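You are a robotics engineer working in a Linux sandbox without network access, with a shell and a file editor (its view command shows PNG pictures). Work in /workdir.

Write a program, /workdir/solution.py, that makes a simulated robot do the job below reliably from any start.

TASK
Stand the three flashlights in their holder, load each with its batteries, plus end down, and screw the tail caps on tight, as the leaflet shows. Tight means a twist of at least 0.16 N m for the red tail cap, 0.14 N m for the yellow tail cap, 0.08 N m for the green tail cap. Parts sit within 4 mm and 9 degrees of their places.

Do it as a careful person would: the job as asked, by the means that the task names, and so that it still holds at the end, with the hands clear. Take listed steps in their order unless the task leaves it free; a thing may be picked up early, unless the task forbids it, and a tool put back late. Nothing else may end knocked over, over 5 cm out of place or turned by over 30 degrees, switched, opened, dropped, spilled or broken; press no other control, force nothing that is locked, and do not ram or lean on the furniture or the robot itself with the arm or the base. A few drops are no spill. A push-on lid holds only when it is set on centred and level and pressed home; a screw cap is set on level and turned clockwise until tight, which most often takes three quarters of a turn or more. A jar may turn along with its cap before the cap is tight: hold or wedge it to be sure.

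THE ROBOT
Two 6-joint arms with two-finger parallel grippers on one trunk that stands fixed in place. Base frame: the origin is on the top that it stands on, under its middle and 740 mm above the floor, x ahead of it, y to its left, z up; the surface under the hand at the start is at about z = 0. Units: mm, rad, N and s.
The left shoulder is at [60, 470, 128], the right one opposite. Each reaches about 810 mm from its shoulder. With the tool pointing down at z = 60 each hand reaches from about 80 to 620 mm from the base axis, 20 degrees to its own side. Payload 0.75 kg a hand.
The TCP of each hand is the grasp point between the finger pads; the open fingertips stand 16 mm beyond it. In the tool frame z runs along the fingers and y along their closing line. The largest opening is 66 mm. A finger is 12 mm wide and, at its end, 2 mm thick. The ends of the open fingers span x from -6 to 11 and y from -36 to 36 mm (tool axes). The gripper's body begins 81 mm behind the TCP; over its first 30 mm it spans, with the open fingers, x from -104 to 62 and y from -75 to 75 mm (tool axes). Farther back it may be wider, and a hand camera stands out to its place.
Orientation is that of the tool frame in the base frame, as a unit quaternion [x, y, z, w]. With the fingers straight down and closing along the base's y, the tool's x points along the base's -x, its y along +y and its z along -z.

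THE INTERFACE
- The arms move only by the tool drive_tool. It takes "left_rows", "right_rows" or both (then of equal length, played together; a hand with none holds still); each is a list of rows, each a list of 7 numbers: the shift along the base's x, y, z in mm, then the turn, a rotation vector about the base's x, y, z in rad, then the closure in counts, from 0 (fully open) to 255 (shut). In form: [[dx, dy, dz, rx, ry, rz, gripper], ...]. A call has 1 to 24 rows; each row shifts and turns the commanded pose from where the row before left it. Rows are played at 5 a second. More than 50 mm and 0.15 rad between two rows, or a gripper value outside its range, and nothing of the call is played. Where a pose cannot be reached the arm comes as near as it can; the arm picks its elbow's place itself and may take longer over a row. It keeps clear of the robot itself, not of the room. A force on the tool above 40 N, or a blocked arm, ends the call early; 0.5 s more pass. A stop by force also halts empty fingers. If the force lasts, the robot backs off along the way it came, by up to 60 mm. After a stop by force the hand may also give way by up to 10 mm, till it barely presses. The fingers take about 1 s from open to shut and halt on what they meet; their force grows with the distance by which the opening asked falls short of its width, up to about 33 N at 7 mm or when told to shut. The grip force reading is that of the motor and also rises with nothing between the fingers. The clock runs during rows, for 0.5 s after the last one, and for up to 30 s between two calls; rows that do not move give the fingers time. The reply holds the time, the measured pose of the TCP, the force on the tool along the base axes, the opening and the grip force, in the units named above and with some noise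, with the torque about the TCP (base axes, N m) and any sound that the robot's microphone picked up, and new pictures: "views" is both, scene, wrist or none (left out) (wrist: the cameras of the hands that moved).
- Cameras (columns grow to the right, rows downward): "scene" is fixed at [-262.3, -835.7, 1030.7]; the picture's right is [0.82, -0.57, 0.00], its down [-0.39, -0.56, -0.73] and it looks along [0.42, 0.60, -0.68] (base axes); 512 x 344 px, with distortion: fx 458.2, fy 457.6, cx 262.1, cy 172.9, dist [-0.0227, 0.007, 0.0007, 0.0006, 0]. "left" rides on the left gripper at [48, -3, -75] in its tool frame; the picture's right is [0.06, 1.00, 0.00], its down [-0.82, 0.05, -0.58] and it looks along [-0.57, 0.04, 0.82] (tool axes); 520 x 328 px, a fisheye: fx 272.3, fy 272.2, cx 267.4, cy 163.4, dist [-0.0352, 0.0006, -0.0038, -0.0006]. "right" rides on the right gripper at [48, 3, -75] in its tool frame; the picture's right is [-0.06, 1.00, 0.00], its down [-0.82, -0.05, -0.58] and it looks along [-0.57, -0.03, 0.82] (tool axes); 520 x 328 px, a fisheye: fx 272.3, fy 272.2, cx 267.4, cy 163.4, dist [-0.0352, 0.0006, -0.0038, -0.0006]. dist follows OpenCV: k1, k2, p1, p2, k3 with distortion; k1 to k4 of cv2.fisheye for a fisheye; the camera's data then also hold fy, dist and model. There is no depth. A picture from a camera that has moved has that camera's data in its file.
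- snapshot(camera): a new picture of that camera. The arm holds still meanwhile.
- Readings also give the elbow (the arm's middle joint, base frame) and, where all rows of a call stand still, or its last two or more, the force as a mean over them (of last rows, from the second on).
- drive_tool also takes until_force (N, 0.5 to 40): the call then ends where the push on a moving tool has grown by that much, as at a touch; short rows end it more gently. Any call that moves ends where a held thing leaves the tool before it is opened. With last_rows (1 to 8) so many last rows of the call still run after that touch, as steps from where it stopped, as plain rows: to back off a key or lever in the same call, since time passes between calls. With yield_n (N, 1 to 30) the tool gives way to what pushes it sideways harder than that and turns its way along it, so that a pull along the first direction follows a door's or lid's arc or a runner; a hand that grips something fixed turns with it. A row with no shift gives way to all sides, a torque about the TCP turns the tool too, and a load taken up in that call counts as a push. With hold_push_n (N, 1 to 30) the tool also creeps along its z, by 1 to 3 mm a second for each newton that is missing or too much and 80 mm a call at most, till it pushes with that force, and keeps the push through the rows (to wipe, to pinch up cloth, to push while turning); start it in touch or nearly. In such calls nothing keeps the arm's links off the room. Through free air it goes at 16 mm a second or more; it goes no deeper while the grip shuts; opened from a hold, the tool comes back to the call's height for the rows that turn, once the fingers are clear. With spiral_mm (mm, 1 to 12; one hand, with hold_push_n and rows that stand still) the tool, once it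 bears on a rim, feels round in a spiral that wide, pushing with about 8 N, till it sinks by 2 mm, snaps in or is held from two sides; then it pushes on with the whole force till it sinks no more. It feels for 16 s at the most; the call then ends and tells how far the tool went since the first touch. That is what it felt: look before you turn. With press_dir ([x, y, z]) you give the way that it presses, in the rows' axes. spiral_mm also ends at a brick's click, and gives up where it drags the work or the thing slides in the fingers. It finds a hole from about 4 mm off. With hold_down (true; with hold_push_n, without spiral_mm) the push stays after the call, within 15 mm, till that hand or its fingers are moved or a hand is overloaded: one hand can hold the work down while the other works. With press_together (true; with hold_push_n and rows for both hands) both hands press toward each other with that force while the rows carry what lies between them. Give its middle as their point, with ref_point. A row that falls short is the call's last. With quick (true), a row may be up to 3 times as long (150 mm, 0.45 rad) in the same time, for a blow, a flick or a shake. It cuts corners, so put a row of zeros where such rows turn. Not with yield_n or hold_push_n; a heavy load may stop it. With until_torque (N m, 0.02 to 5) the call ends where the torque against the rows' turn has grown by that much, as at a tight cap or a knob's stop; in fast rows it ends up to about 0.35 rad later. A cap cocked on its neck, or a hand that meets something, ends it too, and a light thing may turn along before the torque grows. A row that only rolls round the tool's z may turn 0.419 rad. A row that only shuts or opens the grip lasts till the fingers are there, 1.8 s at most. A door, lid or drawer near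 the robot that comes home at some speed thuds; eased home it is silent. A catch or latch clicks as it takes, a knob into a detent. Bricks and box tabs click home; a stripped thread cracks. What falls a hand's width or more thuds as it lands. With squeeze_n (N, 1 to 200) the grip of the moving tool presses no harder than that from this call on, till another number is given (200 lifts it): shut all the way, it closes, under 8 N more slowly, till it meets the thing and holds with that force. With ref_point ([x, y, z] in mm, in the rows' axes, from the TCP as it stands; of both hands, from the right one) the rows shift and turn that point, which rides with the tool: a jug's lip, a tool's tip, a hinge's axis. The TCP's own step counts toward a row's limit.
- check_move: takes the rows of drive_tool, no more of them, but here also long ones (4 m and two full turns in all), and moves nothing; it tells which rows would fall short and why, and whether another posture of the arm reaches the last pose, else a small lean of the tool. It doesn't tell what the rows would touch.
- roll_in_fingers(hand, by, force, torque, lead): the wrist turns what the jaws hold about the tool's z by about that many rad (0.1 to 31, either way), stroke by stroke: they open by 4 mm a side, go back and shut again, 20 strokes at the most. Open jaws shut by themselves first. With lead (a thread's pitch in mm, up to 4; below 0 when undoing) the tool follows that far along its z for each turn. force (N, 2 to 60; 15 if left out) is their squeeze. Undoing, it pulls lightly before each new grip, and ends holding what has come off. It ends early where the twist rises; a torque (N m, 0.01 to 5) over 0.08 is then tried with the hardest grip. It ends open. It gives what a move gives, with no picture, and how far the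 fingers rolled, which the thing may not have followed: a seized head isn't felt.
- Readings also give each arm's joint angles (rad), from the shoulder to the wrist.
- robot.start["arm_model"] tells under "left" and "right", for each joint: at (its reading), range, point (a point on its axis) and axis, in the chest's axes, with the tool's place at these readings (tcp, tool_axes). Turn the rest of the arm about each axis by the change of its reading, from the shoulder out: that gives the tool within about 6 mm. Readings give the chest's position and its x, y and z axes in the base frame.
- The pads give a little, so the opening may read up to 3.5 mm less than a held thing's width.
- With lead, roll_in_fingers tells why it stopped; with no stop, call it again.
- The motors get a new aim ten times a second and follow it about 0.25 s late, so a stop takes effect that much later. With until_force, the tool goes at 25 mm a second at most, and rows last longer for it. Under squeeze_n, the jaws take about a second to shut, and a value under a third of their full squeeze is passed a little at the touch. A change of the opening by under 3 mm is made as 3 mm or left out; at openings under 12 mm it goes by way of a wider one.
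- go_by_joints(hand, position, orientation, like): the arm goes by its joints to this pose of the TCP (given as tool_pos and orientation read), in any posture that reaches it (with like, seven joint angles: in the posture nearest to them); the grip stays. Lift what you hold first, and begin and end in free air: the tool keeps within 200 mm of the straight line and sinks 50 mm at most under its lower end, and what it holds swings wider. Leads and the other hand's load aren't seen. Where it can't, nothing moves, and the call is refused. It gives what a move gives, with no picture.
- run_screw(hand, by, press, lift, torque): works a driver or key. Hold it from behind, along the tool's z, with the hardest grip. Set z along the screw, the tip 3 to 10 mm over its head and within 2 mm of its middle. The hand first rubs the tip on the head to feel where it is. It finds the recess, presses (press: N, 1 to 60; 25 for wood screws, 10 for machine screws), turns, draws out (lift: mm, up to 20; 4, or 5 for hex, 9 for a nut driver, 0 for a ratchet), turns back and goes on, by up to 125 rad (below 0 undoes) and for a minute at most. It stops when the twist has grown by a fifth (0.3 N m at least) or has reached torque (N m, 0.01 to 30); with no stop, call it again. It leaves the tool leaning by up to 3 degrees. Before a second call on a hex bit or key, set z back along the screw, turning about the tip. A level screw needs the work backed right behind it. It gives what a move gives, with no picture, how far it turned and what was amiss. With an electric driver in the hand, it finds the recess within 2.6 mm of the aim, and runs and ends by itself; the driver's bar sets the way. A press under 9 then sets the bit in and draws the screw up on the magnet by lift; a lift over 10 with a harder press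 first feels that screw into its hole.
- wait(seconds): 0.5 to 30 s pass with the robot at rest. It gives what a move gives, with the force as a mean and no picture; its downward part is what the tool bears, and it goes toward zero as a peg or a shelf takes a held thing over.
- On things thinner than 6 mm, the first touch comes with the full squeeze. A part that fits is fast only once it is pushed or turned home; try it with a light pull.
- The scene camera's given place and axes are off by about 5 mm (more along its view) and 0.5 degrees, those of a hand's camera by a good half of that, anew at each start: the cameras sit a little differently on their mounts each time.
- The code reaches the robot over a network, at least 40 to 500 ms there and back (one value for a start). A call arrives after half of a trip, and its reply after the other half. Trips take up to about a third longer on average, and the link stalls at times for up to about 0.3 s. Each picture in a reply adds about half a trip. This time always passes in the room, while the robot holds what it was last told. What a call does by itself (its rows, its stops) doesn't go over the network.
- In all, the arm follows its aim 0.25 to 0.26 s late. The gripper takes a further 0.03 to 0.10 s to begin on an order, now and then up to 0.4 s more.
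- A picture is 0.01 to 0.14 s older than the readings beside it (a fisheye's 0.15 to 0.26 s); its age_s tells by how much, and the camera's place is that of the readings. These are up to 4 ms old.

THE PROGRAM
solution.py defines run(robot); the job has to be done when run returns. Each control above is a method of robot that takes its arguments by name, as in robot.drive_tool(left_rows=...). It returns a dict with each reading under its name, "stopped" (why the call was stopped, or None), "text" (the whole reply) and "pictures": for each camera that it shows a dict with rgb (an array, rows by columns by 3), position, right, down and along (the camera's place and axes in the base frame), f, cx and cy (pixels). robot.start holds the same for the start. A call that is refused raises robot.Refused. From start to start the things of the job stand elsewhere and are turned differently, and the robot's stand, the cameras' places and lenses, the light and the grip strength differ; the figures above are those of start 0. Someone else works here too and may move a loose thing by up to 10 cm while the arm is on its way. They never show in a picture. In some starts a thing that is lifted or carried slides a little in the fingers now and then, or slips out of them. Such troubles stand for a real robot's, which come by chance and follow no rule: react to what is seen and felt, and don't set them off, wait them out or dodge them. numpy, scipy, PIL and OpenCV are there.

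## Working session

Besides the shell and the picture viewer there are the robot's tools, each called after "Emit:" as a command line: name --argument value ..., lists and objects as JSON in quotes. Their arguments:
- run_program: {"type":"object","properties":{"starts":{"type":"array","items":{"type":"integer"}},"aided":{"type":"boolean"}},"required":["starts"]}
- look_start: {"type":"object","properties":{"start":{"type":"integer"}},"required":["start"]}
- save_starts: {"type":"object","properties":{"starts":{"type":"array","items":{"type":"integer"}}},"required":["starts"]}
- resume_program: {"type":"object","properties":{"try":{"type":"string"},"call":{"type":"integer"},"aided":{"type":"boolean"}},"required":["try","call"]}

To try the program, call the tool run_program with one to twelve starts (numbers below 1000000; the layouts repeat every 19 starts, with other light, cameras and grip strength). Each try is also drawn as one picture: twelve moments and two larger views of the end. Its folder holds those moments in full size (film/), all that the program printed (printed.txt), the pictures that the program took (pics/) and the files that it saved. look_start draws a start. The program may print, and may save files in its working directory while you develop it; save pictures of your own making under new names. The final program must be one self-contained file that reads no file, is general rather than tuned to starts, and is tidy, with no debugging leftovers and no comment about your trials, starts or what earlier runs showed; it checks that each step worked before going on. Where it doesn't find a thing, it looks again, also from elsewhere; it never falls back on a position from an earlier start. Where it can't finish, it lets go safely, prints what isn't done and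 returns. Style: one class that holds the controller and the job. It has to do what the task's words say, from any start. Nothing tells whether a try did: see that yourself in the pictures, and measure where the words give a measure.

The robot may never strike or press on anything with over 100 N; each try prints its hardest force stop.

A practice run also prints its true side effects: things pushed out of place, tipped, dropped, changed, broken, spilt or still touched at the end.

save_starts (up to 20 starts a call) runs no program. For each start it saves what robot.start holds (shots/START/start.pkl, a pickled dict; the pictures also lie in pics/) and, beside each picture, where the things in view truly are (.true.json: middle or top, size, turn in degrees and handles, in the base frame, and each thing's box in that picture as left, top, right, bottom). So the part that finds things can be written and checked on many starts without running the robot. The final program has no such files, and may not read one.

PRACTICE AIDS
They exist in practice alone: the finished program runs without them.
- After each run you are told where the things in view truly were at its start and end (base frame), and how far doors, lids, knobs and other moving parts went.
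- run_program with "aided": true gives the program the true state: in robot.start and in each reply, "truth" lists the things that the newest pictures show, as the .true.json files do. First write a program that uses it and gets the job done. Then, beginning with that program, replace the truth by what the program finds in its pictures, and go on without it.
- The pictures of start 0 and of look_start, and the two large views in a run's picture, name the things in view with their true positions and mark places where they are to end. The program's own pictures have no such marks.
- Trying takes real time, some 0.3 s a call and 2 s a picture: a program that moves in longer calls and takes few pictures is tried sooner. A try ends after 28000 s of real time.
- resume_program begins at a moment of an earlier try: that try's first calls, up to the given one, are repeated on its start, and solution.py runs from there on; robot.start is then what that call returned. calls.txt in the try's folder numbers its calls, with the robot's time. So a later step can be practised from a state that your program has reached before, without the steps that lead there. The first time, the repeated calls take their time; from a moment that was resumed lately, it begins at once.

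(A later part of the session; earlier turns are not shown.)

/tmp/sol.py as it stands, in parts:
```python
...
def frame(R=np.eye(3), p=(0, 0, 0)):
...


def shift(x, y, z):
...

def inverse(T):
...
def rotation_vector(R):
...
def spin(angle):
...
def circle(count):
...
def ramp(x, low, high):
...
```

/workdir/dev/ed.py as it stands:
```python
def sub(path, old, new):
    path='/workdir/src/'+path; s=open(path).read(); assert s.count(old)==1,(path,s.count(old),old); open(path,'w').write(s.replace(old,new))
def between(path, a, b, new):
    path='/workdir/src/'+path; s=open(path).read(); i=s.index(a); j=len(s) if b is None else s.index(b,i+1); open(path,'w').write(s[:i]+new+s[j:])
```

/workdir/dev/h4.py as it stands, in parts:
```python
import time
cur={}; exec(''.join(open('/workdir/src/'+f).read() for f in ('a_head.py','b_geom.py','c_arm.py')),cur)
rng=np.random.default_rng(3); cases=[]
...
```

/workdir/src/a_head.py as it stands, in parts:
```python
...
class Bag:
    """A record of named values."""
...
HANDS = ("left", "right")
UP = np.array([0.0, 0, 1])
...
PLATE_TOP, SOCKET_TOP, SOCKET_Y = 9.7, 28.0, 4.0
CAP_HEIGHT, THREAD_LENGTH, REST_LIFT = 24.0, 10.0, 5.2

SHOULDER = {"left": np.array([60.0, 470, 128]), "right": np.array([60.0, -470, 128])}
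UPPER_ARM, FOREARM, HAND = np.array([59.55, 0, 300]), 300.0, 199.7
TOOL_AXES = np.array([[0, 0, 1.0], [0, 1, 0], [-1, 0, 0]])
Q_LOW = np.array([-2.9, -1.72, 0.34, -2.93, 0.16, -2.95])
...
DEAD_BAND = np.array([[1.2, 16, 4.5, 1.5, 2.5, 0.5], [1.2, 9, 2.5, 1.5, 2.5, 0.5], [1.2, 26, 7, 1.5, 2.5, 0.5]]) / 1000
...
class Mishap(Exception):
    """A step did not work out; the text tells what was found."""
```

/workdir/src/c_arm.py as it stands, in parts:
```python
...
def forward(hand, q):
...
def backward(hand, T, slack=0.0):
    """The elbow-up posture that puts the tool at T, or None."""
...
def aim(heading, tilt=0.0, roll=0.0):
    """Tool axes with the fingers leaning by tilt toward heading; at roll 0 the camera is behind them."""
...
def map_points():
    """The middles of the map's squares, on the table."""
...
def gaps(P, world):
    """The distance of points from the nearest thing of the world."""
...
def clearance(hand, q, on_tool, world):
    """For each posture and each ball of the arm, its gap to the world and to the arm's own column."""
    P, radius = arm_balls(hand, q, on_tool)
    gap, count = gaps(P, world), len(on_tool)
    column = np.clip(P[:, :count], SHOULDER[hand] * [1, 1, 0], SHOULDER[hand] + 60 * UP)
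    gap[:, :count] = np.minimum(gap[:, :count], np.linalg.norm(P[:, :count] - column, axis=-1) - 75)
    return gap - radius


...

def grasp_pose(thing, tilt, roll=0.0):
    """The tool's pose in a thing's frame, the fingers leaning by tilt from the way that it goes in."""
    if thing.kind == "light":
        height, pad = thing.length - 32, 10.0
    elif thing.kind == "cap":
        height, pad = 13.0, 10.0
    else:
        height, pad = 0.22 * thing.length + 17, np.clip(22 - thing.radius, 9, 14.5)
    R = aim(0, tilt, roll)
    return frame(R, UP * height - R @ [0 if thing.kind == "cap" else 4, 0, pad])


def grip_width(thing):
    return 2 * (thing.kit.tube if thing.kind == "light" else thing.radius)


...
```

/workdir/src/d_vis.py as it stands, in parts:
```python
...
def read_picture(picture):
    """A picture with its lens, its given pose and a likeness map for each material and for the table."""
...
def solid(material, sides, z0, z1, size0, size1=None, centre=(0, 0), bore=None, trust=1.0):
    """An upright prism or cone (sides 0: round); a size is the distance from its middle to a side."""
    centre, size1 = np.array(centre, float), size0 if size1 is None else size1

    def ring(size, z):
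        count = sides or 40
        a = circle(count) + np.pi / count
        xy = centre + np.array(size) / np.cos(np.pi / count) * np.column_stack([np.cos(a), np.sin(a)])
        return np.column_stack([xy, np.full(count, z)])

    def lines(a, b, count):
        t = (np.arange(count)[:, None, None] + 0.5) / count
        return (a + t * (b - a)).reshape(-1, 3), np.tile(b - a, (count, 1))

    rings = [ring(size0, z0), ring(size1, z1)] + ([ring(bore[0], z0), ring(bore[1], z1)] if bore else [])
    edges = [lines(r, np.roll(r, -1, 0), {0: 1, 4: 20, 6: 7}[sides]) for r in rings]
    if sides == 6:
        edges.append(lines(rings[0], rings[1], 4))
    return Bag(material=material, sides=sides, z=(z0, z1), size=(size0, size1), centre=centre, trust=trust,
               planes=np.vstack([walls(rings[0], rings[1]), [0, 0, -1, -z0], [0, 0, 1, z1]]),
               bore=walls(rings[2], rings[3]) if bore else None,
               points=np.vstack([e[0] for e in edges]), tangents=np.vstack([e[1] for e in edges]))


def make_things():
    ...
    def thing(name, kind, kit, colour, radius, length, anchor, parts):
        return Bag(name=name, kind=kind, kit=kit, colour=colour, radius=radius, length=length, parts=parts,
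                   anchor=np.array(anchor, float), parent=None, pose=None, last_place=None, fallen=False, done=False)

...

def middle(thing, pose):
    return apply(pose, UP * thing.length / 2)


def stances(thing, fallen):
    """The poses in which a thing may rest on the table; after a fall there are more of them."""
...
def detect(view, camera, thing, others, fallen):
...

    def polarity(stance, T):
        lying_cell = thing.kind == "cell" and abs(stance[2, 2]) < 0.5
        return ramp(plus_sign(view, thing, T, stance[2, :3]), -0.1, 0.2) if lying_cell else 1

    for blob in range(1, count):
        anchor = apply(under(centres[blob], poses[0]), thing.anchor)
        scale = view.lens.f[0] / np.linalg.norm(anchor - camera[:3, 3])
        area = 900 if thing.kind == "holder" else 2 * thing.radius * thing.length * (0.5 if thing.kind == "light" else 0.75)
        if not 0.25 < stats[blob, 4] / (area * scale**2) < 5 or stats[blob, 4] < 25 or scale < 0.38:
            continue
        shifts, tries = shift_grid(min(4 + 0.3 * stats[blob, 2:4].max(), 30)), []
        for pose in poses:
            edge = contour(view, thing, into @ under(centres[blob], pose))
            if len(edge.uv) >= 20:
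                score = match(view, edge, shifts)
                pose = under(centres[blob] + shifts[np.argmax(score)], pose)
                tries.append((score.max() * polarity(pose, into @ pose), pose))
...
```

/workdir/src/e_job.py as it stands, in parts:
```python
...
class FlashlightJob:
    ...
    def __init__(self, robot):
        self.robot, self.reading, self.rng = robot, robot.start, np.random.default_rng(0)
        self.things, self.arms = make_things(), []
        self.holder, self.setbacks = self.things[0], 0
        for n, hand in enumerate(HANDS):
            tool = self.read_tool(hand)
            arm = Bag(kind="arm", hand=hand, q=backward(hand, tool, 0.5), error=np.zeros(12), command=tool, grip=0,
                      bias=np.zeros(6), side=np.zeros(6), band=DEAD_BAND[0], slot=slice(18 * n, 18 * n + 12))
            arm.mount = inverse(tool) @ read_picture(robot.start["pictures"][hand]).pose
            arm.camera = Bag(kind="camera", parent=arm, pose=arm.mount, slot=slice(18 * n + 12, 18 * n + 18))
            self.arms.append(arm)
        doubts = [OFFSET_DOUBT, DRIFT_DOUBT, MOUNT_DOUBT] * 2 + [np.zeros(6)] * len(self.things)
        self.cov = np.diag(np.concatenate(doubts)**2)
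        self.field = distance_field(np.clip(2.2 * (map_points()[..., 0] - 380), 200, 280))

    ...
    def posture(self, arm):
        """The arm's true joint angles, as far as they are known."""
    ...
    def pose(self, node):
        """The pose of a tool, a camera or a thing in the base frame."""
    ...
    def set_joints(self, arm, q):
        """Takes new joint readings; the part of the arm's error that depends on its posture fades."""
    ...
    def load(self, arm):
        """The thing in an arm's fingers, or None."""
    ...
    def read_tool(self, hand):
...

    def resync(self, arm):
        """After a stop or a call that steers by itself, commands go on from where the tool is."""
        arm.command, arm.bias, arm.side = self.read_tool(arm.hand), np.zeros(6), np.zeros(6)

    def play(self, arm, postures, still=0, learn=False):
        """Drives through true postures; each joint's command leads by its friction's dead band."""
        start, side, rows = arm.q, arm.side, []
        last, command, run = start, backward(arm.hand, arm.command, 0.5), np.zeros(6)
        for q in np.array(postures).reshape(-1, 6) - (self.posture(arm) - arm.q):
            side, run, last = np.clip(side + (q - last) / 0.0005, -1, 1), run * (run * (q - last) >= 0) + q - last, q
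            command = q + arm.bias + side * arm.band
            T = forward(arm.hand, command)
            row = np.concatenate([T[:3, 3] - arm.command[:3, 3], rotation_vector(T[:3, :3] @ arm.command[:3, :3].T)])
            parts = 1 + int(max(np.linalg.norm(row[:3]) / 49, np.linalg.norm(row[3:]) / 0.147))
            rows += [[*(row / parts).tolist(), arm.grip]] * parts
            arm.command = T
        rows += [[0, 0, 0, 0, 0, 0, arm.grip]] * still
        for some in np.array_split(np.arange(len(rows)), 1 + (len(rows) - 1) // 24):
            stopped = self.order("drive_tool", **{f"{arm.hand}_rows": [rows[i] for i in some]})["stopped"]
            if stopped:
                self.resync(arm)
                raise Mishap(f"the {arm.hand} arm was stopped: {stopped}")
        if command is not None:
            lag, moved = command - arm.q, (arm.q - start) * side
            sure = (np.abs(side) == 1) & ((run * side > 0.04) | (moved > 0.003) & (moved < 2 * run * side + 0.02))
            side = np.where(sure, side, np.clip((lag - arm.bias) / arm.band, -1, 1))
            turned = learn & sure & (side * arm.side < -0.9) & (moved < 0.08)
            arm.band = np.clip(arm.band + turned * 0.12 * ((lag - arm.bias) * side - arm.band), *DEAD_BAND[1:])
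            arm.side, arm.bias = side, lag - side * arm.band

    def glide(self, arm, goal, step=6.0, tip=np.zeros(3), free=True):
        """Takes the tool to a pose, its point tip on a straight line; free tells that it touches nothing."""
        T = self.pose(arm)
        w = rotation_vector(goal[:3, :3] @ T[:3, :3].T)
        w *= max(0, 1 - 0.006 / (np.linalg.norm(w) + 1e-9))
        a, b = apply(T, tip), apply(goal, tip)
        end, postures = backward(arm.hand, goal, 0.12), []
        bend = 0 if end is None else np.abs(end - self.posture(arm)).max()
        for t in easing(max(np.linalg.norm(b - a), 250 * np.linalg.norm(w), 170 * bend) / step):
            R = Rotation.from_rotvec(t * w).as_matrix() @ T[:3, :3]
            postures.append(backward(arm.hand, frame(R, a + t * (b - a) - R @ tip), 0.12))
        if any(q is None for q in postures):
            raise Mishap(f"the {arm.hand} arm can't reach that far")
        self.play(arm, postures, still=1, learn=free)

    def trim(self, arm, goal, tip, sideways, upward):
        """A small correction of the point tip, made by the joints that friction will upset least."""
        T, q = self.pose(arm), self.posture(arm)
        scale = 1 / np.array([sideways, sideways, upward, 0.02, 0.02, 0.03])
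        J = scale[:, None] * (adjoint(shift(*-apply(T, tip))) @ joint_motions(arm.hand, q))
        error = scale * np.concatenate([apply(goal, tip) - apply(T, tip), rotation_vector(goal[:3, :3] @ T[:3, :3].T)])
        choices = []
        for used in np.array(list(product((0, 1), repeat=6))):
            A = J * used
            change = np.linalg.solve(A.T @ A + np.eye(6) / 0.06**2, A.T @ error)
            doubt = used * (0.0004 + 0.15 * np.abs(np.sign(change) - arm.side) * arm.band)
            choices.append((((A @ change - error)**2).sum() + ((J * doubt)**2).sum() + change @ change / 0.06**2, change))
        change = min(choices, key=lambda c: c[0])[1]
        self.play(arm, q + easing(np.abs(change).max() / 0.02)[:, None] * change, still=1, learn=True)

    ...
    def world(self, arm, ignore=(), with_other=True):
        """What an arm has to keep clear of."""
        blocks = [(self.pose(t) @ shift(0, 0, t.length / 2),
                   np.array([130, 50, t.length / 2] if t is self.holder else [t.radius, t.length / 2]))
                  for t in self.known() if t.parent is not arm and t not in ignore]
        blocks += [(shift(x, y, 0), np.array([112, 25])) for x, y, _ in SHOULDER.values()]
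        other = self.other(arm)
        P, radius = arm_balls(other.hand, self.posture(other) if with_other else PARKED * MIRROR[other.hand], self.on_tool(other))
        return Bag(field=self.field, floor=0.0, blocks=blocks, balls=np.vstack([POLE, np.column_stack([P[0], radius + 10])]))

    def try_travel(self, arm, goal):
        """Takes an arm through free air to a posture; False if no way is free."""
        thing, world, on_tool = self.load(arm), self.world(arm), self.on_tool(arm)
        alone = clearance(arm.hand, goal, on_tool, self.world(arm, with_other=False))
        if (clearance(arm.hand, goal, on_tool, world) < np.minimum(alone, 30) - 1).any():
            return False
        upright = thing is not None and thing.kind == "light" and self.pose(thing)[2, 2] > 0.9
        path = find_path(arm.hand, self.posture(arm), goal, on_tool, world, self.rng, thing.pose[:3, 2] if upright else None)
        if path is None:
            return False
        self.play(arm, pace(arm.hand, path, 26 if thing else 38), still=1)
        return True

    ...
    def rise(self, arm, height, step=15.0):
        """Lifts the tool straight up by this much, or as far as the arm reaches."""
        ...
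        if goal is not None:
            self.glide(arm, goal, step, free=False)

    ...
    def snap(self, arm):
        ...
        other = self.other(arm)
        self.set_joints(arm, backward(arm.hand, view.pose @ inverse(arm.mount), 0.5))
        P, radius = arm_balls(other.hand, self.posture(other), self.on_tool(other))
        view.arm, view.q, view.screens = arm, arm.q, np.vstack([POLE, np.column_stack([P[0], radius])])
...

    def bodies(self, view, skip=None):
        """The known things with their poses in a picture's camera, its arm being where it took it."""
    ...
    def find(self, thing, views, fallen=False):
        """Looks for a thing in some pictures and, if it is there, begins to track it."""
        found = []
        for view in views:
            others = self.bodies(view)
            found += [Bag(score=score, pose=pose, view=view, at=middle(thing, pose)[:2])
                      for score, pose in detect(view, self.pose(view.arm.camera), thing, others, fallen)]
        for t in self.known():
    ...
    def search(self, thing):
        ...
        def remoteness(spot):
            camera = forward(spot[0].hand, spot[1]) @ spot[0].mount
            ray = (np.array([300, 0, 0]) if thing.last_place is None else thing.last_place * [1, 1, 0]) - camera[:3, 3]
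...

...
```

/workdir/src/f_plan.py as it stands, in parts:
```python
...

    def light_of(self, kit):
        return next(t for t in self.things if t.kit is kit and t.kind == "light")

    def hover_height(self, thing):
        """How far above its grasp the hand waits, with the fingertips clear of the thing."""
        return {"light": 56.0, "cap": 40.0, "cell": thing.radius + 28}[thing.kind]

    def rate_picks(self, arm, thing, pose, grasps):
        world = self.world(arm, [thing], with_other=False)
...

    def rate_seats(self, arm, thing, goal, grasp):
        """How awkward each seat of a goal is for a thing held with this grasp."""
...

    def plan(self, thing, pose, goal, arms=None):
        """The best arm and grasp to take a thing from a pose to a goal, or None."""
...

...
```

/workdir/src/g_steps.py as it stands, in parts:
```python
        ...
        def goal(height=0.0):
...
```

```bash
cd /workdir/dev && python - <<'E'
from ed import *
# joints from the readings alone
sub('e_job.py','''                      bias=np.zeros(6), side=np.zeros(6), band=DEAD_BAND[0], slot=slice(18 * n, 18 * n + 12))
            arm.mount = inverse(tool) @ read_picture(robot.start["pictures"][hand]).pose
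            arm.camera = Bag(kind="camera", parent=arm, pose=arm.mount, slot=slice(18 * n + 12, 18 * n + 18))
''','''                      bias=np.zeros(6), free_bias=np.zeros(6), side=np.zeros(6), band=DEAD_BAND[0], slot=slice(18 * n, 18 * n + 12))
            mount = inverse(tool) @ read_picture(robot.start["pictures"][hand]).pose
            arm.camera = Bag(kind="camera", parent=arm, pose=mount, slot=slice(18 * n + 12, 18 * n + 18))
''')
sub('e_job.py','''        self.set_joints(arm, backward(arm.hand, view.pose @ inverse(arm.mount), 0.5))
''','')
sub('e_job.py','spot[0].mount','spot[0].camera.pose')
between('e_job.py','    def resync','    def play','''    def drive(self, arm, rows, **options):
        """Plays rows on one arm; returns why it was stopped, or None."""
        for some in np.array_split(np.arange(len(rows)), 1 + (len(rows) - 1) // 24):
            stopped = self.order("drive_tool", **{f"{arm.hand}_rows": [[*map(float, rows[i]), arm.grip] for i in some]}, **options)["stopped"]
            if stopped:
                arm.command, arm.side = self.read_tool(arm.hand), np.zeros(6)
                return stopped
            for i in some:
                arm.command = frame(Rotation.from_rotvec(rows[i][3:]).as_matrix() @ arm.command[:3, :3], arm.command[:3, 3] + rows[i][:3])
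        return None

''')
between('e_job.py','    def play','    def glide','''    def play(self, arm, postures, still=1, free=True, learn=False):
        """Drives through true postures; each joint's command leads by its bias and its friction's dead band.

        free tells that the arm touches nothing at the end, learn that the way is short enough to judge the bands.
        """
        start, side, rows = arm.q, arm.side, []
        last, before, command, run = start, arm.command, backward(arm.hand, arm.command, 0.5), np.zeros(6)
        for q in np.array(postures).reshape(-1, 6) - (self.posture(arm) - arm.q):
            side, run, last = np.clip(side + (q - last) / 0.0005, -1, 1), run * (run * (q - last) >= 0) + q - last, q
            command = q + arm.bias + side * arm.band
            T = forward(arm.hand, command)
            row = np.concatenate([T[:3, 3] - before[:3, 3], rotation_vector(T[:3, :3] @ before[:3, :3].T)])
            parts = 1 + int(max(np.linalg.norm(row[:3]) / 49, np.linalg.norm(row[3:]) / 0.147))
            rows, before = rows + [row / parts] * parts, T
        stopped = self.drive(arm, rows + [np.zeros(6)] * still)
        if stopped:
            raise Mishap(f"the {arm.hand} arm was {stopped}")
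        if command is not None:
            lag, moved = command - arm.q, (arm.q - start) * side
            sure = (np.abs(side) == 1) & ((run * side > 0.04) | (moved > 0.003) & (moved < 2 * run * side + 0.02))
            side = np.where(sure, side, np.clip((lag - arm.bias) / arm.band, -1, 1))
            turned = learn & sure & (side * arm.side < -0.9) & (moved < 0.08)
            arm.band = np.clip(arm.band + turned * 0.12 * ((lag - arm.bias) * side - arm.band), *DEAD_BAND[1:])
            arm.side, arm.bias = side, lag - side * arm.band
        if free and len(postures):
            arm.free_bias = arm.bias

    def relax(self, arm):
        """Takes the command back to where the arm presses on nothing."""
        arm.bias, arm.side = arm.free_bias, np.zeros(6)
        self.play(arm, [self.posture(arm)], free=False)

''')
sub('e_job.py','self.play(arm, postures, still=1, learn=free)','self.play(arm, postures, free=free, learn=free and learn)')
sub('e_job.py','def glide(self, arm, goal, step=6.0, tip=np.zeros(3), free=True):','def glide(self, arm, goal, step=6.0, tip=np.zeros(3), free=True, learn=True):')
sub('e_job.py','self.glide(arm, goal, step, free=False)','self.glide(arm, goal, step, learn=False)')
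sub('e_job.py','* change, still=1, learn=True)','* change, learn=True)')
sub('e_job.py','26 if thing else 38), still=1)','26 if thing else 38))')
sub('e_job.py','blocks += [(shift(x, y, 0), np.array([112, 25])) for x, y, _ in SHOULDER.values()]','blocks += [(shift(x + 10, y, 0), ARM_BASE) for x, y, _ in SHOULDER.values()]')
sub('a_head.py','TOOL_AXES =','ARM_BASE = np.array([95.0, 95, 84])\nTOOL_AXES =')
sub('c_arm.py','axis=-1) - 75)','axis=-1) - 68)')
sub('a_head.py','CAP_HEIGHT, THREAD_LENGTH, REST_LIFT = 24.0, 10.0, 5.2','CAP_HEIGHT, CAP_ENTRY, THREAD_LENGTH, PITCH = 24.0, 4.0, 10.0, 1.5\nREST_LIFT, RAIL_TOP = 5.2, 8.0')
between('c_arm.py','def grasp_pose','def grip_width','''def grasp_pose(thing, tilt, roll=0.0):
    """The tool's pose in a thing's frame, the fingers leaning by tilt from the way that it goes in."""
    if thing.kind == "light":
        height, pad = thing.length - 32 if tilt < 0.7 else max(thing.length / 2, 78), 6.0 if tilt > 0.7 else 10.0
    elif thing.kind == "cap":
        height, pad = 13.0, 10.0
    else:
        above_rails = REST_LIFT + thing.radius - RAIL_TOP - 1.4
        height, pad = 0.22 * thing.length + 17, max(9, 16 - (above_rails - 5 * abs(np.cos(tilt))) / max(np.sin(tilt), 0.8))
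    R = aim(0, tilt, roll)
    return frame(R, UP * height - R @ [0 if thing.kind == "cap" and tilt == 0 else 4, 0, pad])


''')
# the holder with flashlights in it
sub('d_vis.py','def middle(thing, pose):','''def assembly(holder, lights):
    """The holder with these flashlights in their sockets, as one body."""
    whole = Bag(**vars(holder))
    for light in lights:
        at = np.array([light.kit.socket, SOCKET_Y, PLATE_TOP])
        whole.parts = whole.parts + [solid(*p.given[:2], p.z[0] + at[2], p.z[1] + at[2], *p.size, at[:2], *p.given[2:]) for p in light.parts]
        whole.length = max(whole.length, at[2] + light.length)
        if light.colour == holder.colour:
            whole.anchor, whole.area = at + UP * light.length / 2, light.area
    return whole


def middle(thing, pose):''')
sub('d_vis.py','centre=centre, trust=trust,\n','centre=centre, trust=trust,\n               given=(material, sides, bore, trust),\n')
sub('d_vis.py','''        return Bag(name=name, kind=kind, kit=kit, colour=colour, radius=radius, length=length, parts=parts,
''','''        area = 900 if kind == "holder" else radius * length * (1.0 if kind == "light" else 1.5)
        return Bag(name=name, kind=kind, kit=kit, colour=colour, radius=radius, length=length, parts=parts, area=area,
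''')
sub('d_vis.py','''        area = 900 if thing.kind == "holder" else 2 * thing.radius * thing.length * (0.5 if thing.kind == "light" else 0.75)
''','')
sub('d_vis.py','/ (area * scale**2)','/ (thing.area * scale**2)')
sub('e_job.py','''        found = []
        for view in views:
            others = self.bodies(view)''','''        found, body = [], assembly(thing, [t for t in self.things if t.parent is thing])
        for view in views:
            others = self.bodies(view)''')
sub('e_job.py','self.pose(view.arm.camera), thing, others, fallen)]','self.pose(view.arm.camera), body, others, fallen)]')

# planning
between('f_plan.py','        if thing.kind == "light":\n            return Bag(base=self.holder','    def light_of','''        if thing.kind == "light":
            return Bag(base=self.holder, entry=SOCKET_TOP - PLATE_TOP, tilts=(0, 0.9, 1.1) if thing.fallen else (0,),
                       seats=[shift(kit.socket, SOCKET_Y, PLATE_TOP) @ spin(a) for a in circle(6)])
        entry, tilts = (17.0, (0.95, 1.1, 1.25, 1.4)) if thing.kind == "cell" else (CAP_ENTRY, (0,))
        return Bag(base=self.light_of(kit), entry=entry, tilts=tilts,
                   seats=[shift(0, 0, kit.height - entry) @ spin(a) for a in circle(24)])

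''')
between('f_plan.py','    def hover_height','    def rate_picks','''    def hover_height(self, thing):
        """How far above its grasp the hand waits, with the fingertips clear of the thing."""
        return {"light": 56.0, "cap": 40.0, "cell": thing.radius + 28}[thing.kind]

''')
between('f_plan.py','    def plan(self',None,'''    def plan(self, thing, pose, goal):
        """The best arm and grasp to take a thing from a pose to a goal, or None; a held thing keeps its grasp."""
        if pose is None:
            cost = self.rate_seats(thing.parent, thing, goal, inverse(thing.pose)).min()
            return Bag(cost=cost, arm=thing.parent, grasp=None) if np.isfinite(cost) else None
        lying = abs(pose[2, 2]) < 0.5
        down = np.arctan2(-pose[2, 1], -pose[2, 0])
        spins = down + np.array([0, -0.25, 0.25]) if lying else circle(24)
        period = 4 if len(goal.seats) == 6 else 1
        best = Bag(cost=np.inf)
        for arm in (arm for arm in self.arms if self.load(arm) in (None, thing)):
            for tilt, roll in [(tilt, roll) for tilt in goal.tilts for roll in ((0, np.pi) if tilt else (0,))]:
                grasps = [spin(a) @ grasp_pose(thing, tilt, roll) for a in spins]
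                costs = self.rate_picks(arm, thing, pose, grasps) + 0.7 * (tilt - goal.tilts[len(goal.tilts) // 3])**2 + 1.5 * roll
                costs += 25 * (spins - down)**2 if lying else 0
                costs += 0.4 * self.setbacks * self.rng.uniform(size=len(costs))
                for n in range(period):
                    if np.isfinite(costs[n::period]).any():
                        costs[n::period] += self.rate_seats(arm, thing, goal, grasps[n]).min()
                if costs.min() < best.cost:
                    best = Bag(cost=costs.min(), arm=arm, grasp=grasps[np.argmin(costs)])
        return best if np.isfinite(best.cost) else None

    def plan_relay(self, thing, pose, goal=None):
        """A free spot on the table, as a goal, from which an arm can go on to the goal; with the plan to get there.

        A cell is laid down there, and so is anything that stands on its wrong end; all else is stood up.
        """
        spots = map_points()[::3, ::3][ndimage.binary_erosion(self.bare, np.ones((7, 7)))[::3, ::3]]
        inverted = self.pose(thing)[2, 2] < -0.5
        lay = inverted or thing.kind == "cell"
        world = Bag(**{**vars(self.world(self.arms[0], [thing], False)), "floor": -99.0})
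        room = gaps(spots + 12 * UP, world) - (max(thing.length / 2, thing.radius) if lay else thing.radius)
        reach = np.array([np.linalg.norm((spots - SHOULDER[hand])[:, :2], axis=1) for hand in HANDS])
        order = np.argsort(reach.max(0) - 2 * np.minimum(room, 60))
        best = Bag(cost=np.inf)
        for count, n in enumerate(order[room[order] > 18][:150]):
            if count >= 24 and np.isfinite(best.cost):
                break
            stance = stances(thing, True)[-2 - self.rng.integers(24)] if lay else np.eye(4)
            resting = shift(*(spots[n] - middle(thing, stance) * [1, 1, 0])) @ stance
            tilts = (2.2, 2.4) if inverted else (1.2, 1.55, 1.9) if lay else (0, 0.25, 0.5, 0.8)
            stop = Bag(base=None, entry=0.0, tilts=tilts, seats=[resting @ spin(a) for a in circle(24)])
            second = Bag(cost=0.0) if goal is None or inverted else self.plan(thing, resting, goal)
            first = second and self.plan(thing, pose, stop)
            if first and first.cost + second.cost + ramp(room[n], 50, 15) < best.cost:
                best = Bag(cost=first.cost + second.cost + ramp(room[n], 50, 15), plan=first, goal=stop)
        return best if np.isfinite(best.cost) else None
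''')
E
grep -n "def stances" -A12 ../src/d_vis.py | head -3; grep -n "play(" ../src/*.py | cut -c1-140
```

```text
154:def stances(thing, fallen):
155-    """The poses in which a thing may rest on the table; after a fall there are more of them."""
156-    if thing.kind == "holder":
../src/e_job.py:131:    def play(self, arm, postures, still=1, free=True, learn=False):
../src/e_job.py:161:        self.play(arm, [self.posture(arm)], free=False)
../src/e_job.py:176:        self.play(arm, postures, free=free, learn=free and learn)
../src/e_job.py:191:        self.play(arm, q + easing(np.abs(change).max() / 0.02)[:, None] * change, learn=True)
../src/e_job.py:218:        self.play(arm, pace(arm.hand, path, 26 if thing else 38))
../src/g_steps.py:8:            self.play(arm, [], still=2)
```

```bash
cd /workdir && wc -l src/*.py dev/*.py && cat src/a_head.py src/b_geom.py
```

```text
    64 src/a_head.py
    62 src/b_geom.py
   226 src/c_arm.py
   418 src/d_vis.py
   480 src/e_job.py
    80 src/f_plan.py
   222 src/g_steps.py
   142 dev/arm.py
    89 dev/base.py
    35 dev/bench.py
     4 dev/build.py
    27 dev/c1.py
    37 dev/c2.py
    16 dev/calls.py
     9 dev/caps.py
    35 dev/cover.py
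    73 dev/dv.py
    23 dev/e1.py
    24 dev/e2.py
    43 dev/e3.py
    44 dev/e4.py
    51 dev/e5.py
    26 dev/e6.py
    49 dev/e7.py
     4 dev/ed.py
    21 dev/f1.py
    29 dev/f2.py
    20 dev/f3.py
    42 dev/f4.py
    22 dev/fake.py
    12 dev/grab.py
    13 dev/h1.py
    10 dev/h2.py
    15 dev/h3.py
    16 dev/h4.py
     1 dev/head.py
    23 dev/j1.py
    16 dev/j2.py
    30 dev/lay.py
     9 dev/lib.py
    21 dev/m1.py
    26 dev/m2.py
    30 dev/m3.py
    20 dev/m4.py
     9 dev/m5.py
    12 dev/m6.py
     6 dev/ov.py
    11 dev/plot.py
    77 dev/rec.py
    19 dev/rp.py
    21 dev/rq.py
    19 dev/rr.py
    17 dev/sheet.py
    51 dev/sv.py
     6 dev/t1.py
    11 dev/t2.py
    17 dev/t3.py
    17 dev/t4.py
    17 dev/t5.py
    21 dev/t6.py
    37 dev/t7.py
    12 dev/t8.py
   225 dev/vis.py
     8 dev/x1.py
    25 dev/x2.py
    16 dev/x3.py
    20 dev/x4.py
  3333 total
"""Stands three flashlights in their holder, loads their cells and screws their tail caps on.

The hand cameras do the sensing. Outline models of the parts are fitted to the pictures, and one
Kalman filter keeps the poses of all parts together with the errors of the arms and camera mounts.
Lengths are in mm, angles in rad; a pose is a 4 x 4 matrix. Each loose part has its origin at the
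end that goes in first, and its z axis points up once it is in place.
"""
from itertools import product

import cv2
import numpy as np
from scipy import ndimage
from scipy.sparse.csgraph import dijkstra
from scipy.spatial.transform import Rotation


class Bag:
    """A record of named values."""

    def __init__(self, **values):
        self.__dict__.update(values)


HANDS = ("left", "right")
UP = np.array([0.0, 0, 1])

RED, YELLOW, GREEN, BLUE, BLACK, SLATE, PALE, OTHER = range(8)
KITS = [
    Bag(name="red", colour=RED, socket=-85.5, flat=26, height=168, tube=22.2, thread=20.45, bore=17.7,
        cap=24.5, twist=0.16, cell="D", cells=2, cell_radius=16.4, cell_length=61, band=15.3),
    Bag(name="yellow", colour=YELLOW, socket=5.0, flat=22, height=196, tube=18.5, thread=16.6, bore=13.75,
        cap=20.5, twist=0.14, cell="C", cells=3, cell_radius=12.8, cell_length=50, band=12.7),
    Bag(name="green", colour=GREEN, socket=88.5, flat=15, height=147, tube=12.6, thread=10.5, bore=7.95,
        cap=15.0, twist=0.08, cell="AA", cells=2, cell_radius=7.0, cell_length=50, band=12.3)]
PLATE_TOP, SOCKET_TOP, SOCKET_Y = 9.7, 28.0, 4.0
CAP_HEIGHT, CAP_ENTRY, THREAD_LENGTH, PITCH = 24.0, 4.0, 10.0, 1.5
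REST_LIFT, RAIL_TOP = 5.2, 8.0

SHOULDER = {"left": np.array([60.0, 470, 128]), "right": np.array([60.0, -470, 128])}
UPPER_ARM, FOREARM, HAND = np.array([59.55, 0, 300]), 300.0, 199.7
ARM_BASE = np.array([95.0, 95, 84])
TOOL_AXES = np.array([[0, 0, 1.0], [0, 1, 0], [-1, 0, 0]])
Q_LOW = np.array([-2.9, -1.72, 0.34, -2.93, 0.16, -2.95])
Q_HIGH = np.array([2.9, 1.16, 2.98, 2.93, 2.13, 2.95])
Q_WEIGHT = np.array([450, 400, 300, 170, 200, 90.0])
DEAD_BAND = np.array([[1.2, 16, 4.5, 1.5, 2.5, 0.5], [1.2, 9, 2.5, 1.5, 2.5, 0.5], [1.2, 26, 7, 1.5, 2.5, 0.5]]) / 1000
OFFSET_DOUBT = np.array([20, 8, 10, 25, 35, 25]) / 1000
DRIFT_DOUBT, DRIFT_WAY = np.array([1, 2.5, 3, 4, 5, 2]) / 1000, 200.0
MOUNT_DOUBT = np.array([3, 3, 3, 0.005, 0.005, 0.005])
MIRROR = {"left": np.ones(6), "right": np.array([-1, 1, 1, -1, 1, -1])}
PARKED = np.array([0.1, -0.45, 1.6, 0, 1.9, 0])
SURVEY = np.array([[-0.99, -0.07, 1.32, 0, 1.39, -2.4], [-0.27, -0.07, 1.32, 0, 2.0, -2.4],
                   [-0.23, -0.31, 1.51, 0, 1.83, -1.0], [-0.64, -0.07, 1.27, 0, 2.04, 0.6],
                   [-0.53, -0.19, 1.55, 0, 1.58, 1.8], [-0.24, 0.06, 1.19, 0, 1.79, 2.4],
                   [0.79, -0.66, 1.71, 0, 1.79, 2.4]])
SIGHT, PADS = np.array([-0.29, 0, 0.957]), np.array([4, 0, 11.0])
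FULL_OPENING = 66.0
FINGER = np.array([[-28.8, 7.7, -60], [-1.0, 0, 15.8], [9.1, 0.26, 16.5], [19.7, 27.0, -40]])
POLE = np.array([[*p, 26] for p in np.linspace([20, 0, 50], [-160, 0, 600], 20)] + [[10, 0, 45, 62]])
MAP_LOW, MAP_STEP, MAP_SHAPE = np.array([-200.0, -800, 0]), 10.0, (100, 160, 40)


class Mishap(Exception):
    """A step did not work out; the text tells what was found."""


# ---------------------------------------------------------------- rigid motions

def frame(R=np.eye(3), p=(0, 0, 0)):
    T = np.eye(4)
    T[:3, :3], T[:3, 3] = R, p
    return T


def shift(x, y, z):
    return frame(p=(x, y, z))


def inverse(T):
    return frame(T[:3, :3].T, -T[:3, :3].T @ T[:3, 3])


def apply(T, points):
    return points @ T[:3, :3].T + T[:3, 3]


def nudge(d):
    """The rigid motion of a shift d[:3] and a rotation vector d[3:]."""
    return frame(cv2.Rodrigues(np.array(d[3:], float))[0], d[:3])


def rotation_vector(R):
    return Rotation.from_matrix(R).as_rotvec()


def adjoint(T):
    """Carries a small motion (shift, turn) from the frame T into its parent frame."""
    R = T[:3, :3]
    return np.block([[R, np.cross(T[:3, 3], R.T).T], [np.zeros((3, 3)), R]])


def turn(axis, angle):
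    """Rotation matrices about x (0), y (1) or z (2), for one angle or many."""
    angle = np.asarray(angle, float)
    R = np.zeros(angle.shape + (3, 3))
    i, j = (axis + 1) % 3, (axis + 2) % 3
    R[..., axis, axis] = 1
    R[..., i, i] = R[..., j, j] = np.cos(angle)
    R[..., j, i], R[..., i, j] = np.sin(angle), -np.sin(angle)
    return R


def spin(angle):
    return frame(turn(2, angle))


def circle(count):
    return np.arange(count) * 2 * np.pi / count


def unit(v):
    return v / (np.linalg.norm(v, axis=-1, keepdims=True) + 1e-12)


def ramp(x, low, high):
    return np.clip((x - low) / (high - low), 0, 1)
```

```bash
cd /workdir && cat src/c_arm.py
```

```text
# ---------------------------------------------------------------- arms and free space

def chain(hand, q):
    """Elbow, wrist, tool point, and the axes of base, forearm and tool, for one or many postures."""
    q = np.asarray(q, float)
    base = turn(2, q[..., 0])
    elbow = SHOULDER[hand] + base @ turn(1, q[..., 1]) @ UPPER_ARM
    forearm = base @ turn(1, q[..., 1] + q[..., 2] - np.pi / 2) @ turn(0, q[..., 3])
    wrist = elbow + FOREARM * forearm[..., 0]
    tool = forearm @ turn(1, q[..., 4]) @ turn(0, q[..., 5]) @ TOOL_AXES
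    return Bag(elbow=elbow, wrist=wrist, tcp=wrist + HAND * tool[..., 2], base=base, forearm=forearm, tool=tool)


def forward(hand, q):
    links = chain(hand, q)
    return frame(links.tool, links.tcp)


def backward(hand, T, slack=0.0):
    """The elbow-up posture that puts the tool at T, or None."""
    w = T[:3, 3] - HAND * T[:3, 2] - SHOULDER[hand]
    out, far, upper = np.hypot(w[0], w[1]), np.linalg.norm(w), np.linalg.norm(UPPER_ARM)
    if not 60 < far < upper + FOREARM:
        return None
    lean = np.arctan2(out, w[2]) - np.arccos((upper**2 + far**2 - FOREARM**2) / (2 * upper * far))
    pitch = np.arctan2(upper * np.cos(lean) - w[2], out - upper * np.sin(lean))
    swing, lift = np.arctan2(w[1], w[0]), lean - np.arctan2(UPPER_ARM[0], UPPER_ARM[2])
    M = (turn(2, swing) @ turn(1, pitch)).T @ T[:3, :3] @ TOOL_AXES.T
    q = np.array([swing, lift, pitch - lift + np.pi / 2, np.arctan2(M[1, 0], -M[2, 0]),
                  np.arccos(np.clip(M[0, 0], -1, 1)), np.arctan2(M[0, 1], M[0, 2])])
    return q if np.all(q > Q_LOW - slack) and np.all(q < Q_HIGH + slack) else None


def joint_motions(hand, q):
    """The small motion (shift, turn) in the base frame that each joint gives the tool, as columns."""
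    links = chain(hand, q)
    axes = np.array([UP, links.base[:, 1], links.base[:, 1], links.forearm[:, 0], links.forearm[:, 1], links.tool[:, 2]])
    points = np.array([SHOULDER[hand], SHOULDER[hand], links.elbow, links.wrist, links.wrist, links.wrist])
    return np.vstack([np.cross(points, axes).T, axes.T])


def aim(heading, tilt=0.0, roll=0.0):
    """Tool axes with the fingers leaning by tilt toward heading; at roll 0 the camera is behind them."""
    return turn(2, heading) @ turn(1, np.pi / 2 - tilt) @ turn(0, roll) @ TOOL_AXES


def viewpoint(point, distance, heading, tilt, roll=0.0):
    """The tool pose whose camera sees a point at this distance, just beyond the fingertips."""
    R = aim(heading, tilt, roll)
    return frame(R, point - R @ (np.array([48, 0, -75]) + distance * SIGHT))


def hand_balls(opening):
    """Balls (x, y, z, radius) in the tool frame that cover the gripper."""
    finger = [(0, 14, 2), (8, 14, 2), (-2, 4, 4.5), (8, 4, 4.5), (-5, -12, 8), (10, -12, 8), (-11, -30, 11),
              (2, -30, 11), (16, -30, 11), (-19, -52, 14), (2, -52, 14), (24, -52, 14), (-14, -72, 13), (19, -72, 13)]
    balls = [(x, side * (opening / 2 + 0.85 * r), z, r) for x, z, r in finger for side in (-1, 1)]
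    balls += [(x, y, -95, 17) for x in (-14, 14) for y in (-60, -30, 0, 30, 60)]
    return np.array(balls + [(45, -14, -96, 19), (45, 14, -96, 19), (46, 0, -77, 12), (-80, 0, -104, 31),
                             (-45, 0, -120, 24), (0, 0, -130, 38), (0, 0, -165, 35), (0, 0, -200, 37)], float)


def load_balls(thing, pose):
    """Balls that cover a part which has this pose in the tool frame."""
    r, length = thing.radius, thing.length
    balls = [(0, 0, z, min(r, length / 2)) for z in np.linspace(min(r, length / 2), max(length - r, length / 2), 6)]
    balls += [((r - 5) * np.cos(a), (r - 5) * np.sin(a), z, 5) for a in circle(6) for z in (5, length - 5)]
    balls = np.array(balls)
    return np.column_stack([apply(pose, balls[:, :3]), balls[:, 3]])


def arm_balls(hand, q, on_tool):
    """Middles (postures, balls, 3) and radii of the balls of a hand and its arm."""
    links = chain(hand, np.atleast_2d(q))
    t = np.linspace(0, 1, 8, endpoint=False)[:, None]
    fore = links.elbow[:, None] + t * (links.wrist - links.elbow)[:, None]
    upper = links.elbow[:, None] + t[1:5] * (SHOULDER[hand] - links.elbow)[:, None]
    tool = links.tcp[:, None] + on_tool[:, :3] @ links.tool.transpose(0, 2, 1)
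    return np.concatenate([tool, fore, upper], 1), np.concatenate([on_tool[:, 3], [36] * 8, [48] * 4])


def map_points():
    """The middles of the map's squares, on the table."""
    return MAP_LOW + MAP_STEP * np.moveaxis(np.indices((*MAP_SHAPE[:2], 1)), 0, -1)[:, :, 0]


def distance_field(heights):
    """The signed distance from whatever stands on the map's squares with these heights."""
    for shoulder in SHOULDER.values():
        heights = heights * (np.linalg.norm((map_points() - shoulder)[..., :2], axis=-1) > 130)
    full = np.arange(MAP_SHAPE[2]) * MAP_STEP < heights[..., None]
    return MAP_STEP * (ndimage.distance_transform_edt(~full) - ndimage.distance_transform_edt(full) + full - 0.5)


def gaps(P, world):
    """The distance of points from the nearest thing of the world."""
    cell = np.moveaxis((P - MAP_LOW) / MAP_STEP, -1, 0)
    gap = ndimage.map_coordinates(world.field, cell, order=1, mode="nearest")
    gap = np.minimum(gap + np.maximum(cell[2] - MAP_SHAPE[2] + 1, 0) * MAP_STEP, P[..., 2] - world.floor)
    for T, half in world.blocks:
        local = np.abs(apply(inverse(T), P))
        d = (local if len(half) == 3 else np.stack([np.hypot(local[..., 0], local[..., 1]), local[..., 2]], -1)) - half
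        gap = np.minimum(gap, np.linalg.norm(np.maximum(d, 0), axis=-1) + np.minimum(d.max(-1), 0))
    B = world.balls[:, :3]
    squares = (P**2).sum(-1)[..., None] - 2 * P @ B.T + (B**2).sum(1)
    return np.minimum(gap, (np.sqrt(np.maximum(squares, 0)) - world.balls[:, 3]).min(-1))


def clearance(hand, q, on_tool, world):
    """For each posture and each ball of the arm, its gap to the world and to the arm's own column."""
    P, radius = arm_balls(hand, q, on_tool)
    gap, count = gaps(P, world), len(on_tool)
    column = np.clip(P[:, :count], SHOULDER[hand] * [1, 1, 0], SHOULDER[hand] + 60 * UP)
    gap[:, :count] = np.minimum(gap[:, :count], np.linalg.norm(P[:, :count] - column, axis=-1) - 68)
    return gap - radius


def find_path(hand, start, goal, on_tool, world, rng, upright=None):
    """Postures from start to goal that keep clear of the world, or None.

    Where upright is given, that direction of the tool frame keeps pointing about upward.
    """
    ends = np.array([start, goal])
    end_gap = clearance(hand, ends, on_tool, world)
    lifts = np.array([[0, -a, -b, 0, a + b, 0] for a in (0.1, 0.2, 0.35, 0.55, 0.8) for b in a * np.array([-0.6, 0, 0.6])])

    def fine(q, margin):
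        away = np.linalg.norm((q[:, None] - ends) * Q_WEIGHT, axis=2)
        needed = np.minimum(margin, (end_gap - 1.5 + 0.15 * away[..., None]).min(1))
        good = (clearance(hand, q, on_tool, world) >= needed).all(1)
        return good if upright is None else good & (chain(hand, q).tool[:, 2] @ upright > 0.8)

    def free(a, b, margin):
        return fine(np.linspace(a, b, 2 + int(np.linalg.norm((b - a) * Q_WEIGHT) / 14)), margin).all()

    for margin, count, spread in ((36, 160, 0.8), (26, 260, 1.0), (17, 400, 1.3), (10, 500, 1.3)):
        if free(start, goal, margin):
            return ends
        t = np.clip(rng.uniform(-0.25, 1.25, (3 * count, 1)), 0, 1)
        noise = rng.normal(size=(3 * count, 6)) * [0.25, 0.3, 0.3, 0.1, 0.15, 0.4] - [0, 0.2, 0, 0, 0, 0]
        noise *= spread * rng.uniform(0.1, 1.3, (3 * count, 1))
        noise[:, 4] -= (noise[:, 1] + noise[:, 2]) * rng.uniform(0.3 if upright is None else 0.8, 1, 3 * count)
        nodes = np.clip(np.vstack([*(ends[:, None] + lifts), start + t * (goal - start) + noise]), Q_LOW, Q_HIGH)
        nodes = np.vstack([ends, nodes[fine(nodes, margin)][:count]])
        cost = np.linalg.norm((nodes[:, None] - nodes) * Q_WEIGHT, axis=2)
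        cost, checked = cost + cost**2 / 1500 + 30, set()
        for _ in range(250):
            before = dijkstra(cost, indices=0, return_predecessors=True)[1]
            route = [1]
            while route[-1] > 0:
                route.append(before[route[-1]])
            if route[-1] < 0:
                break
            for a, b in zip(route, route[1:]):
                if (a, b) not in checked and not free(nodes[a], nodes[b], margin):
                    cost[a, b] = cost[b, a] = 0
                    cost[[a, b]] *= 1.15
                    cost[:, [a, b]] *= 1.15
                    break
                checked.add((a, b))
            else:
                path, rest = [start], list(nodes[route[-2::-1]])
                while rest:
                    k = next(k for k in range(len(rest) - 1, -1, -1) if k == 0 or free(path[-1], rest[k], margin))
                    path, rest = path + [rest[k]], rest[k + 1:]
    return None


def easing(steps):
    """Shares of a way, one for each row, that cover it in rows of 1 / steps at most and end gently."""
    n = np.arange(int(np.ceil(steps)) + 3)
    speed = np.minimum(np.minimum((n + 1) / 2, 1), 0.12 * 2.2**np.minimum(n[::-1], 4))
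    return np.cumsum(speed) / speed.sum()


def pace(hand, corners, step):
    """Postures along a path, one for each row, at most step mm apart and slower at its corners."""
    rows = []
    for a, b in zip(corners, corners[1:]):
        fine = np.linspace(a, b, 60)
        links = chain(hand, fine)
        turned = np.linalg.norm(np.diff(links.tool, axis=0), axis=(1, 2)) / np.sqrt(2)
        moved = np.maximum(np.linalg.norm(np.diff(links.tcp, axis=0), axis=1), np.abs(b - a).max() / 59 * 200)
        way = np.concatenate([[0], np.cumsum(np.maximum(moved / step, turned / (step * 0.003)) + 1e-9)])
        t = np.interp(easing(way[-1]) * way[-1], way, np.linspace(0, 1, 60))
        rows += list(a + t[:, None] * (b - a))
    return rows


def grasp_pose(thing, tilt, roll=0.0):
    """The tool's pose in a thing's frame, the fingers leaning by tilt from the way that it goes in."""
    if thing.kind == "light":
        height, pad = thing.length - 32 if tilt < 0.7 else max(thing.length / 2, 78), 6.0 if tilt > 0.7 else 10.0
    elif thing.kind == "cap":
        height, pad = 13.0, 10.0
    else:
        above_rails = REST_LIFT + thing.radius - RAIL_TOP - 1.4
        height, pad = 0.22 * thing.length + 17, max(9, 16 - (above_rails - 5 * abs(np.cos(tilt))) / max(np.sin(tilt), 0.8))
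    R = aim(0, tilt, roll)
    return frame(R, UP * height - R @ [0 if thing.kind == "cap" and tilt == 0 else 4, 0, pad])


def grip_width(thing):
    return 2 * (thing.kit.tube if thing.kind == "light" else thing.radius)


def open_width(thing):
    return min(grip_width(thing) + (17 if thing.kind == "cell" else 24), FULL_OPENING)


def rate(hand, poses, lifts, on_tool, world):
    """For each tool pose, how awkward it is to hold it at these heights above it; infinite if impossible."""
    costs = np.full(len(poses), np.inf)
    postures = [[backward(hand, shift(0, 0, z) @ T) for z in lifts] for T in poses]
    reached = [n for n, some in enumerate(postures) if all(q is not None for q in some)]
    if reached:
        q = np.array([postures[n] for n in reached])
        gap = clearance(hand, q.reshape(-1, 6), on_tool, world).reshape(len(q), -1)
        crowded = np.sort(ramp(gap, 35, 0)**3, axis=1)[:, -6:].sum(1)
        limits = (ramp(np.minimum(q - Q_LOW, Q_HIGH - q) / [0.3, 0.2, 0.25, 0.5, 0.5, 0.5], 1, 0)**2).sum(2).max(1)
        twisted = np.ptp(q, axis=1).max(1)**2 + 0.05 * q[:, 0, 5]**2 + 0.1 * q[:, 0, 3]**2
        costs[reached] = np.where(gap.min(1) > 2.5, crowded + 2 * limits + twisted, np.inf)
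    return costs
```

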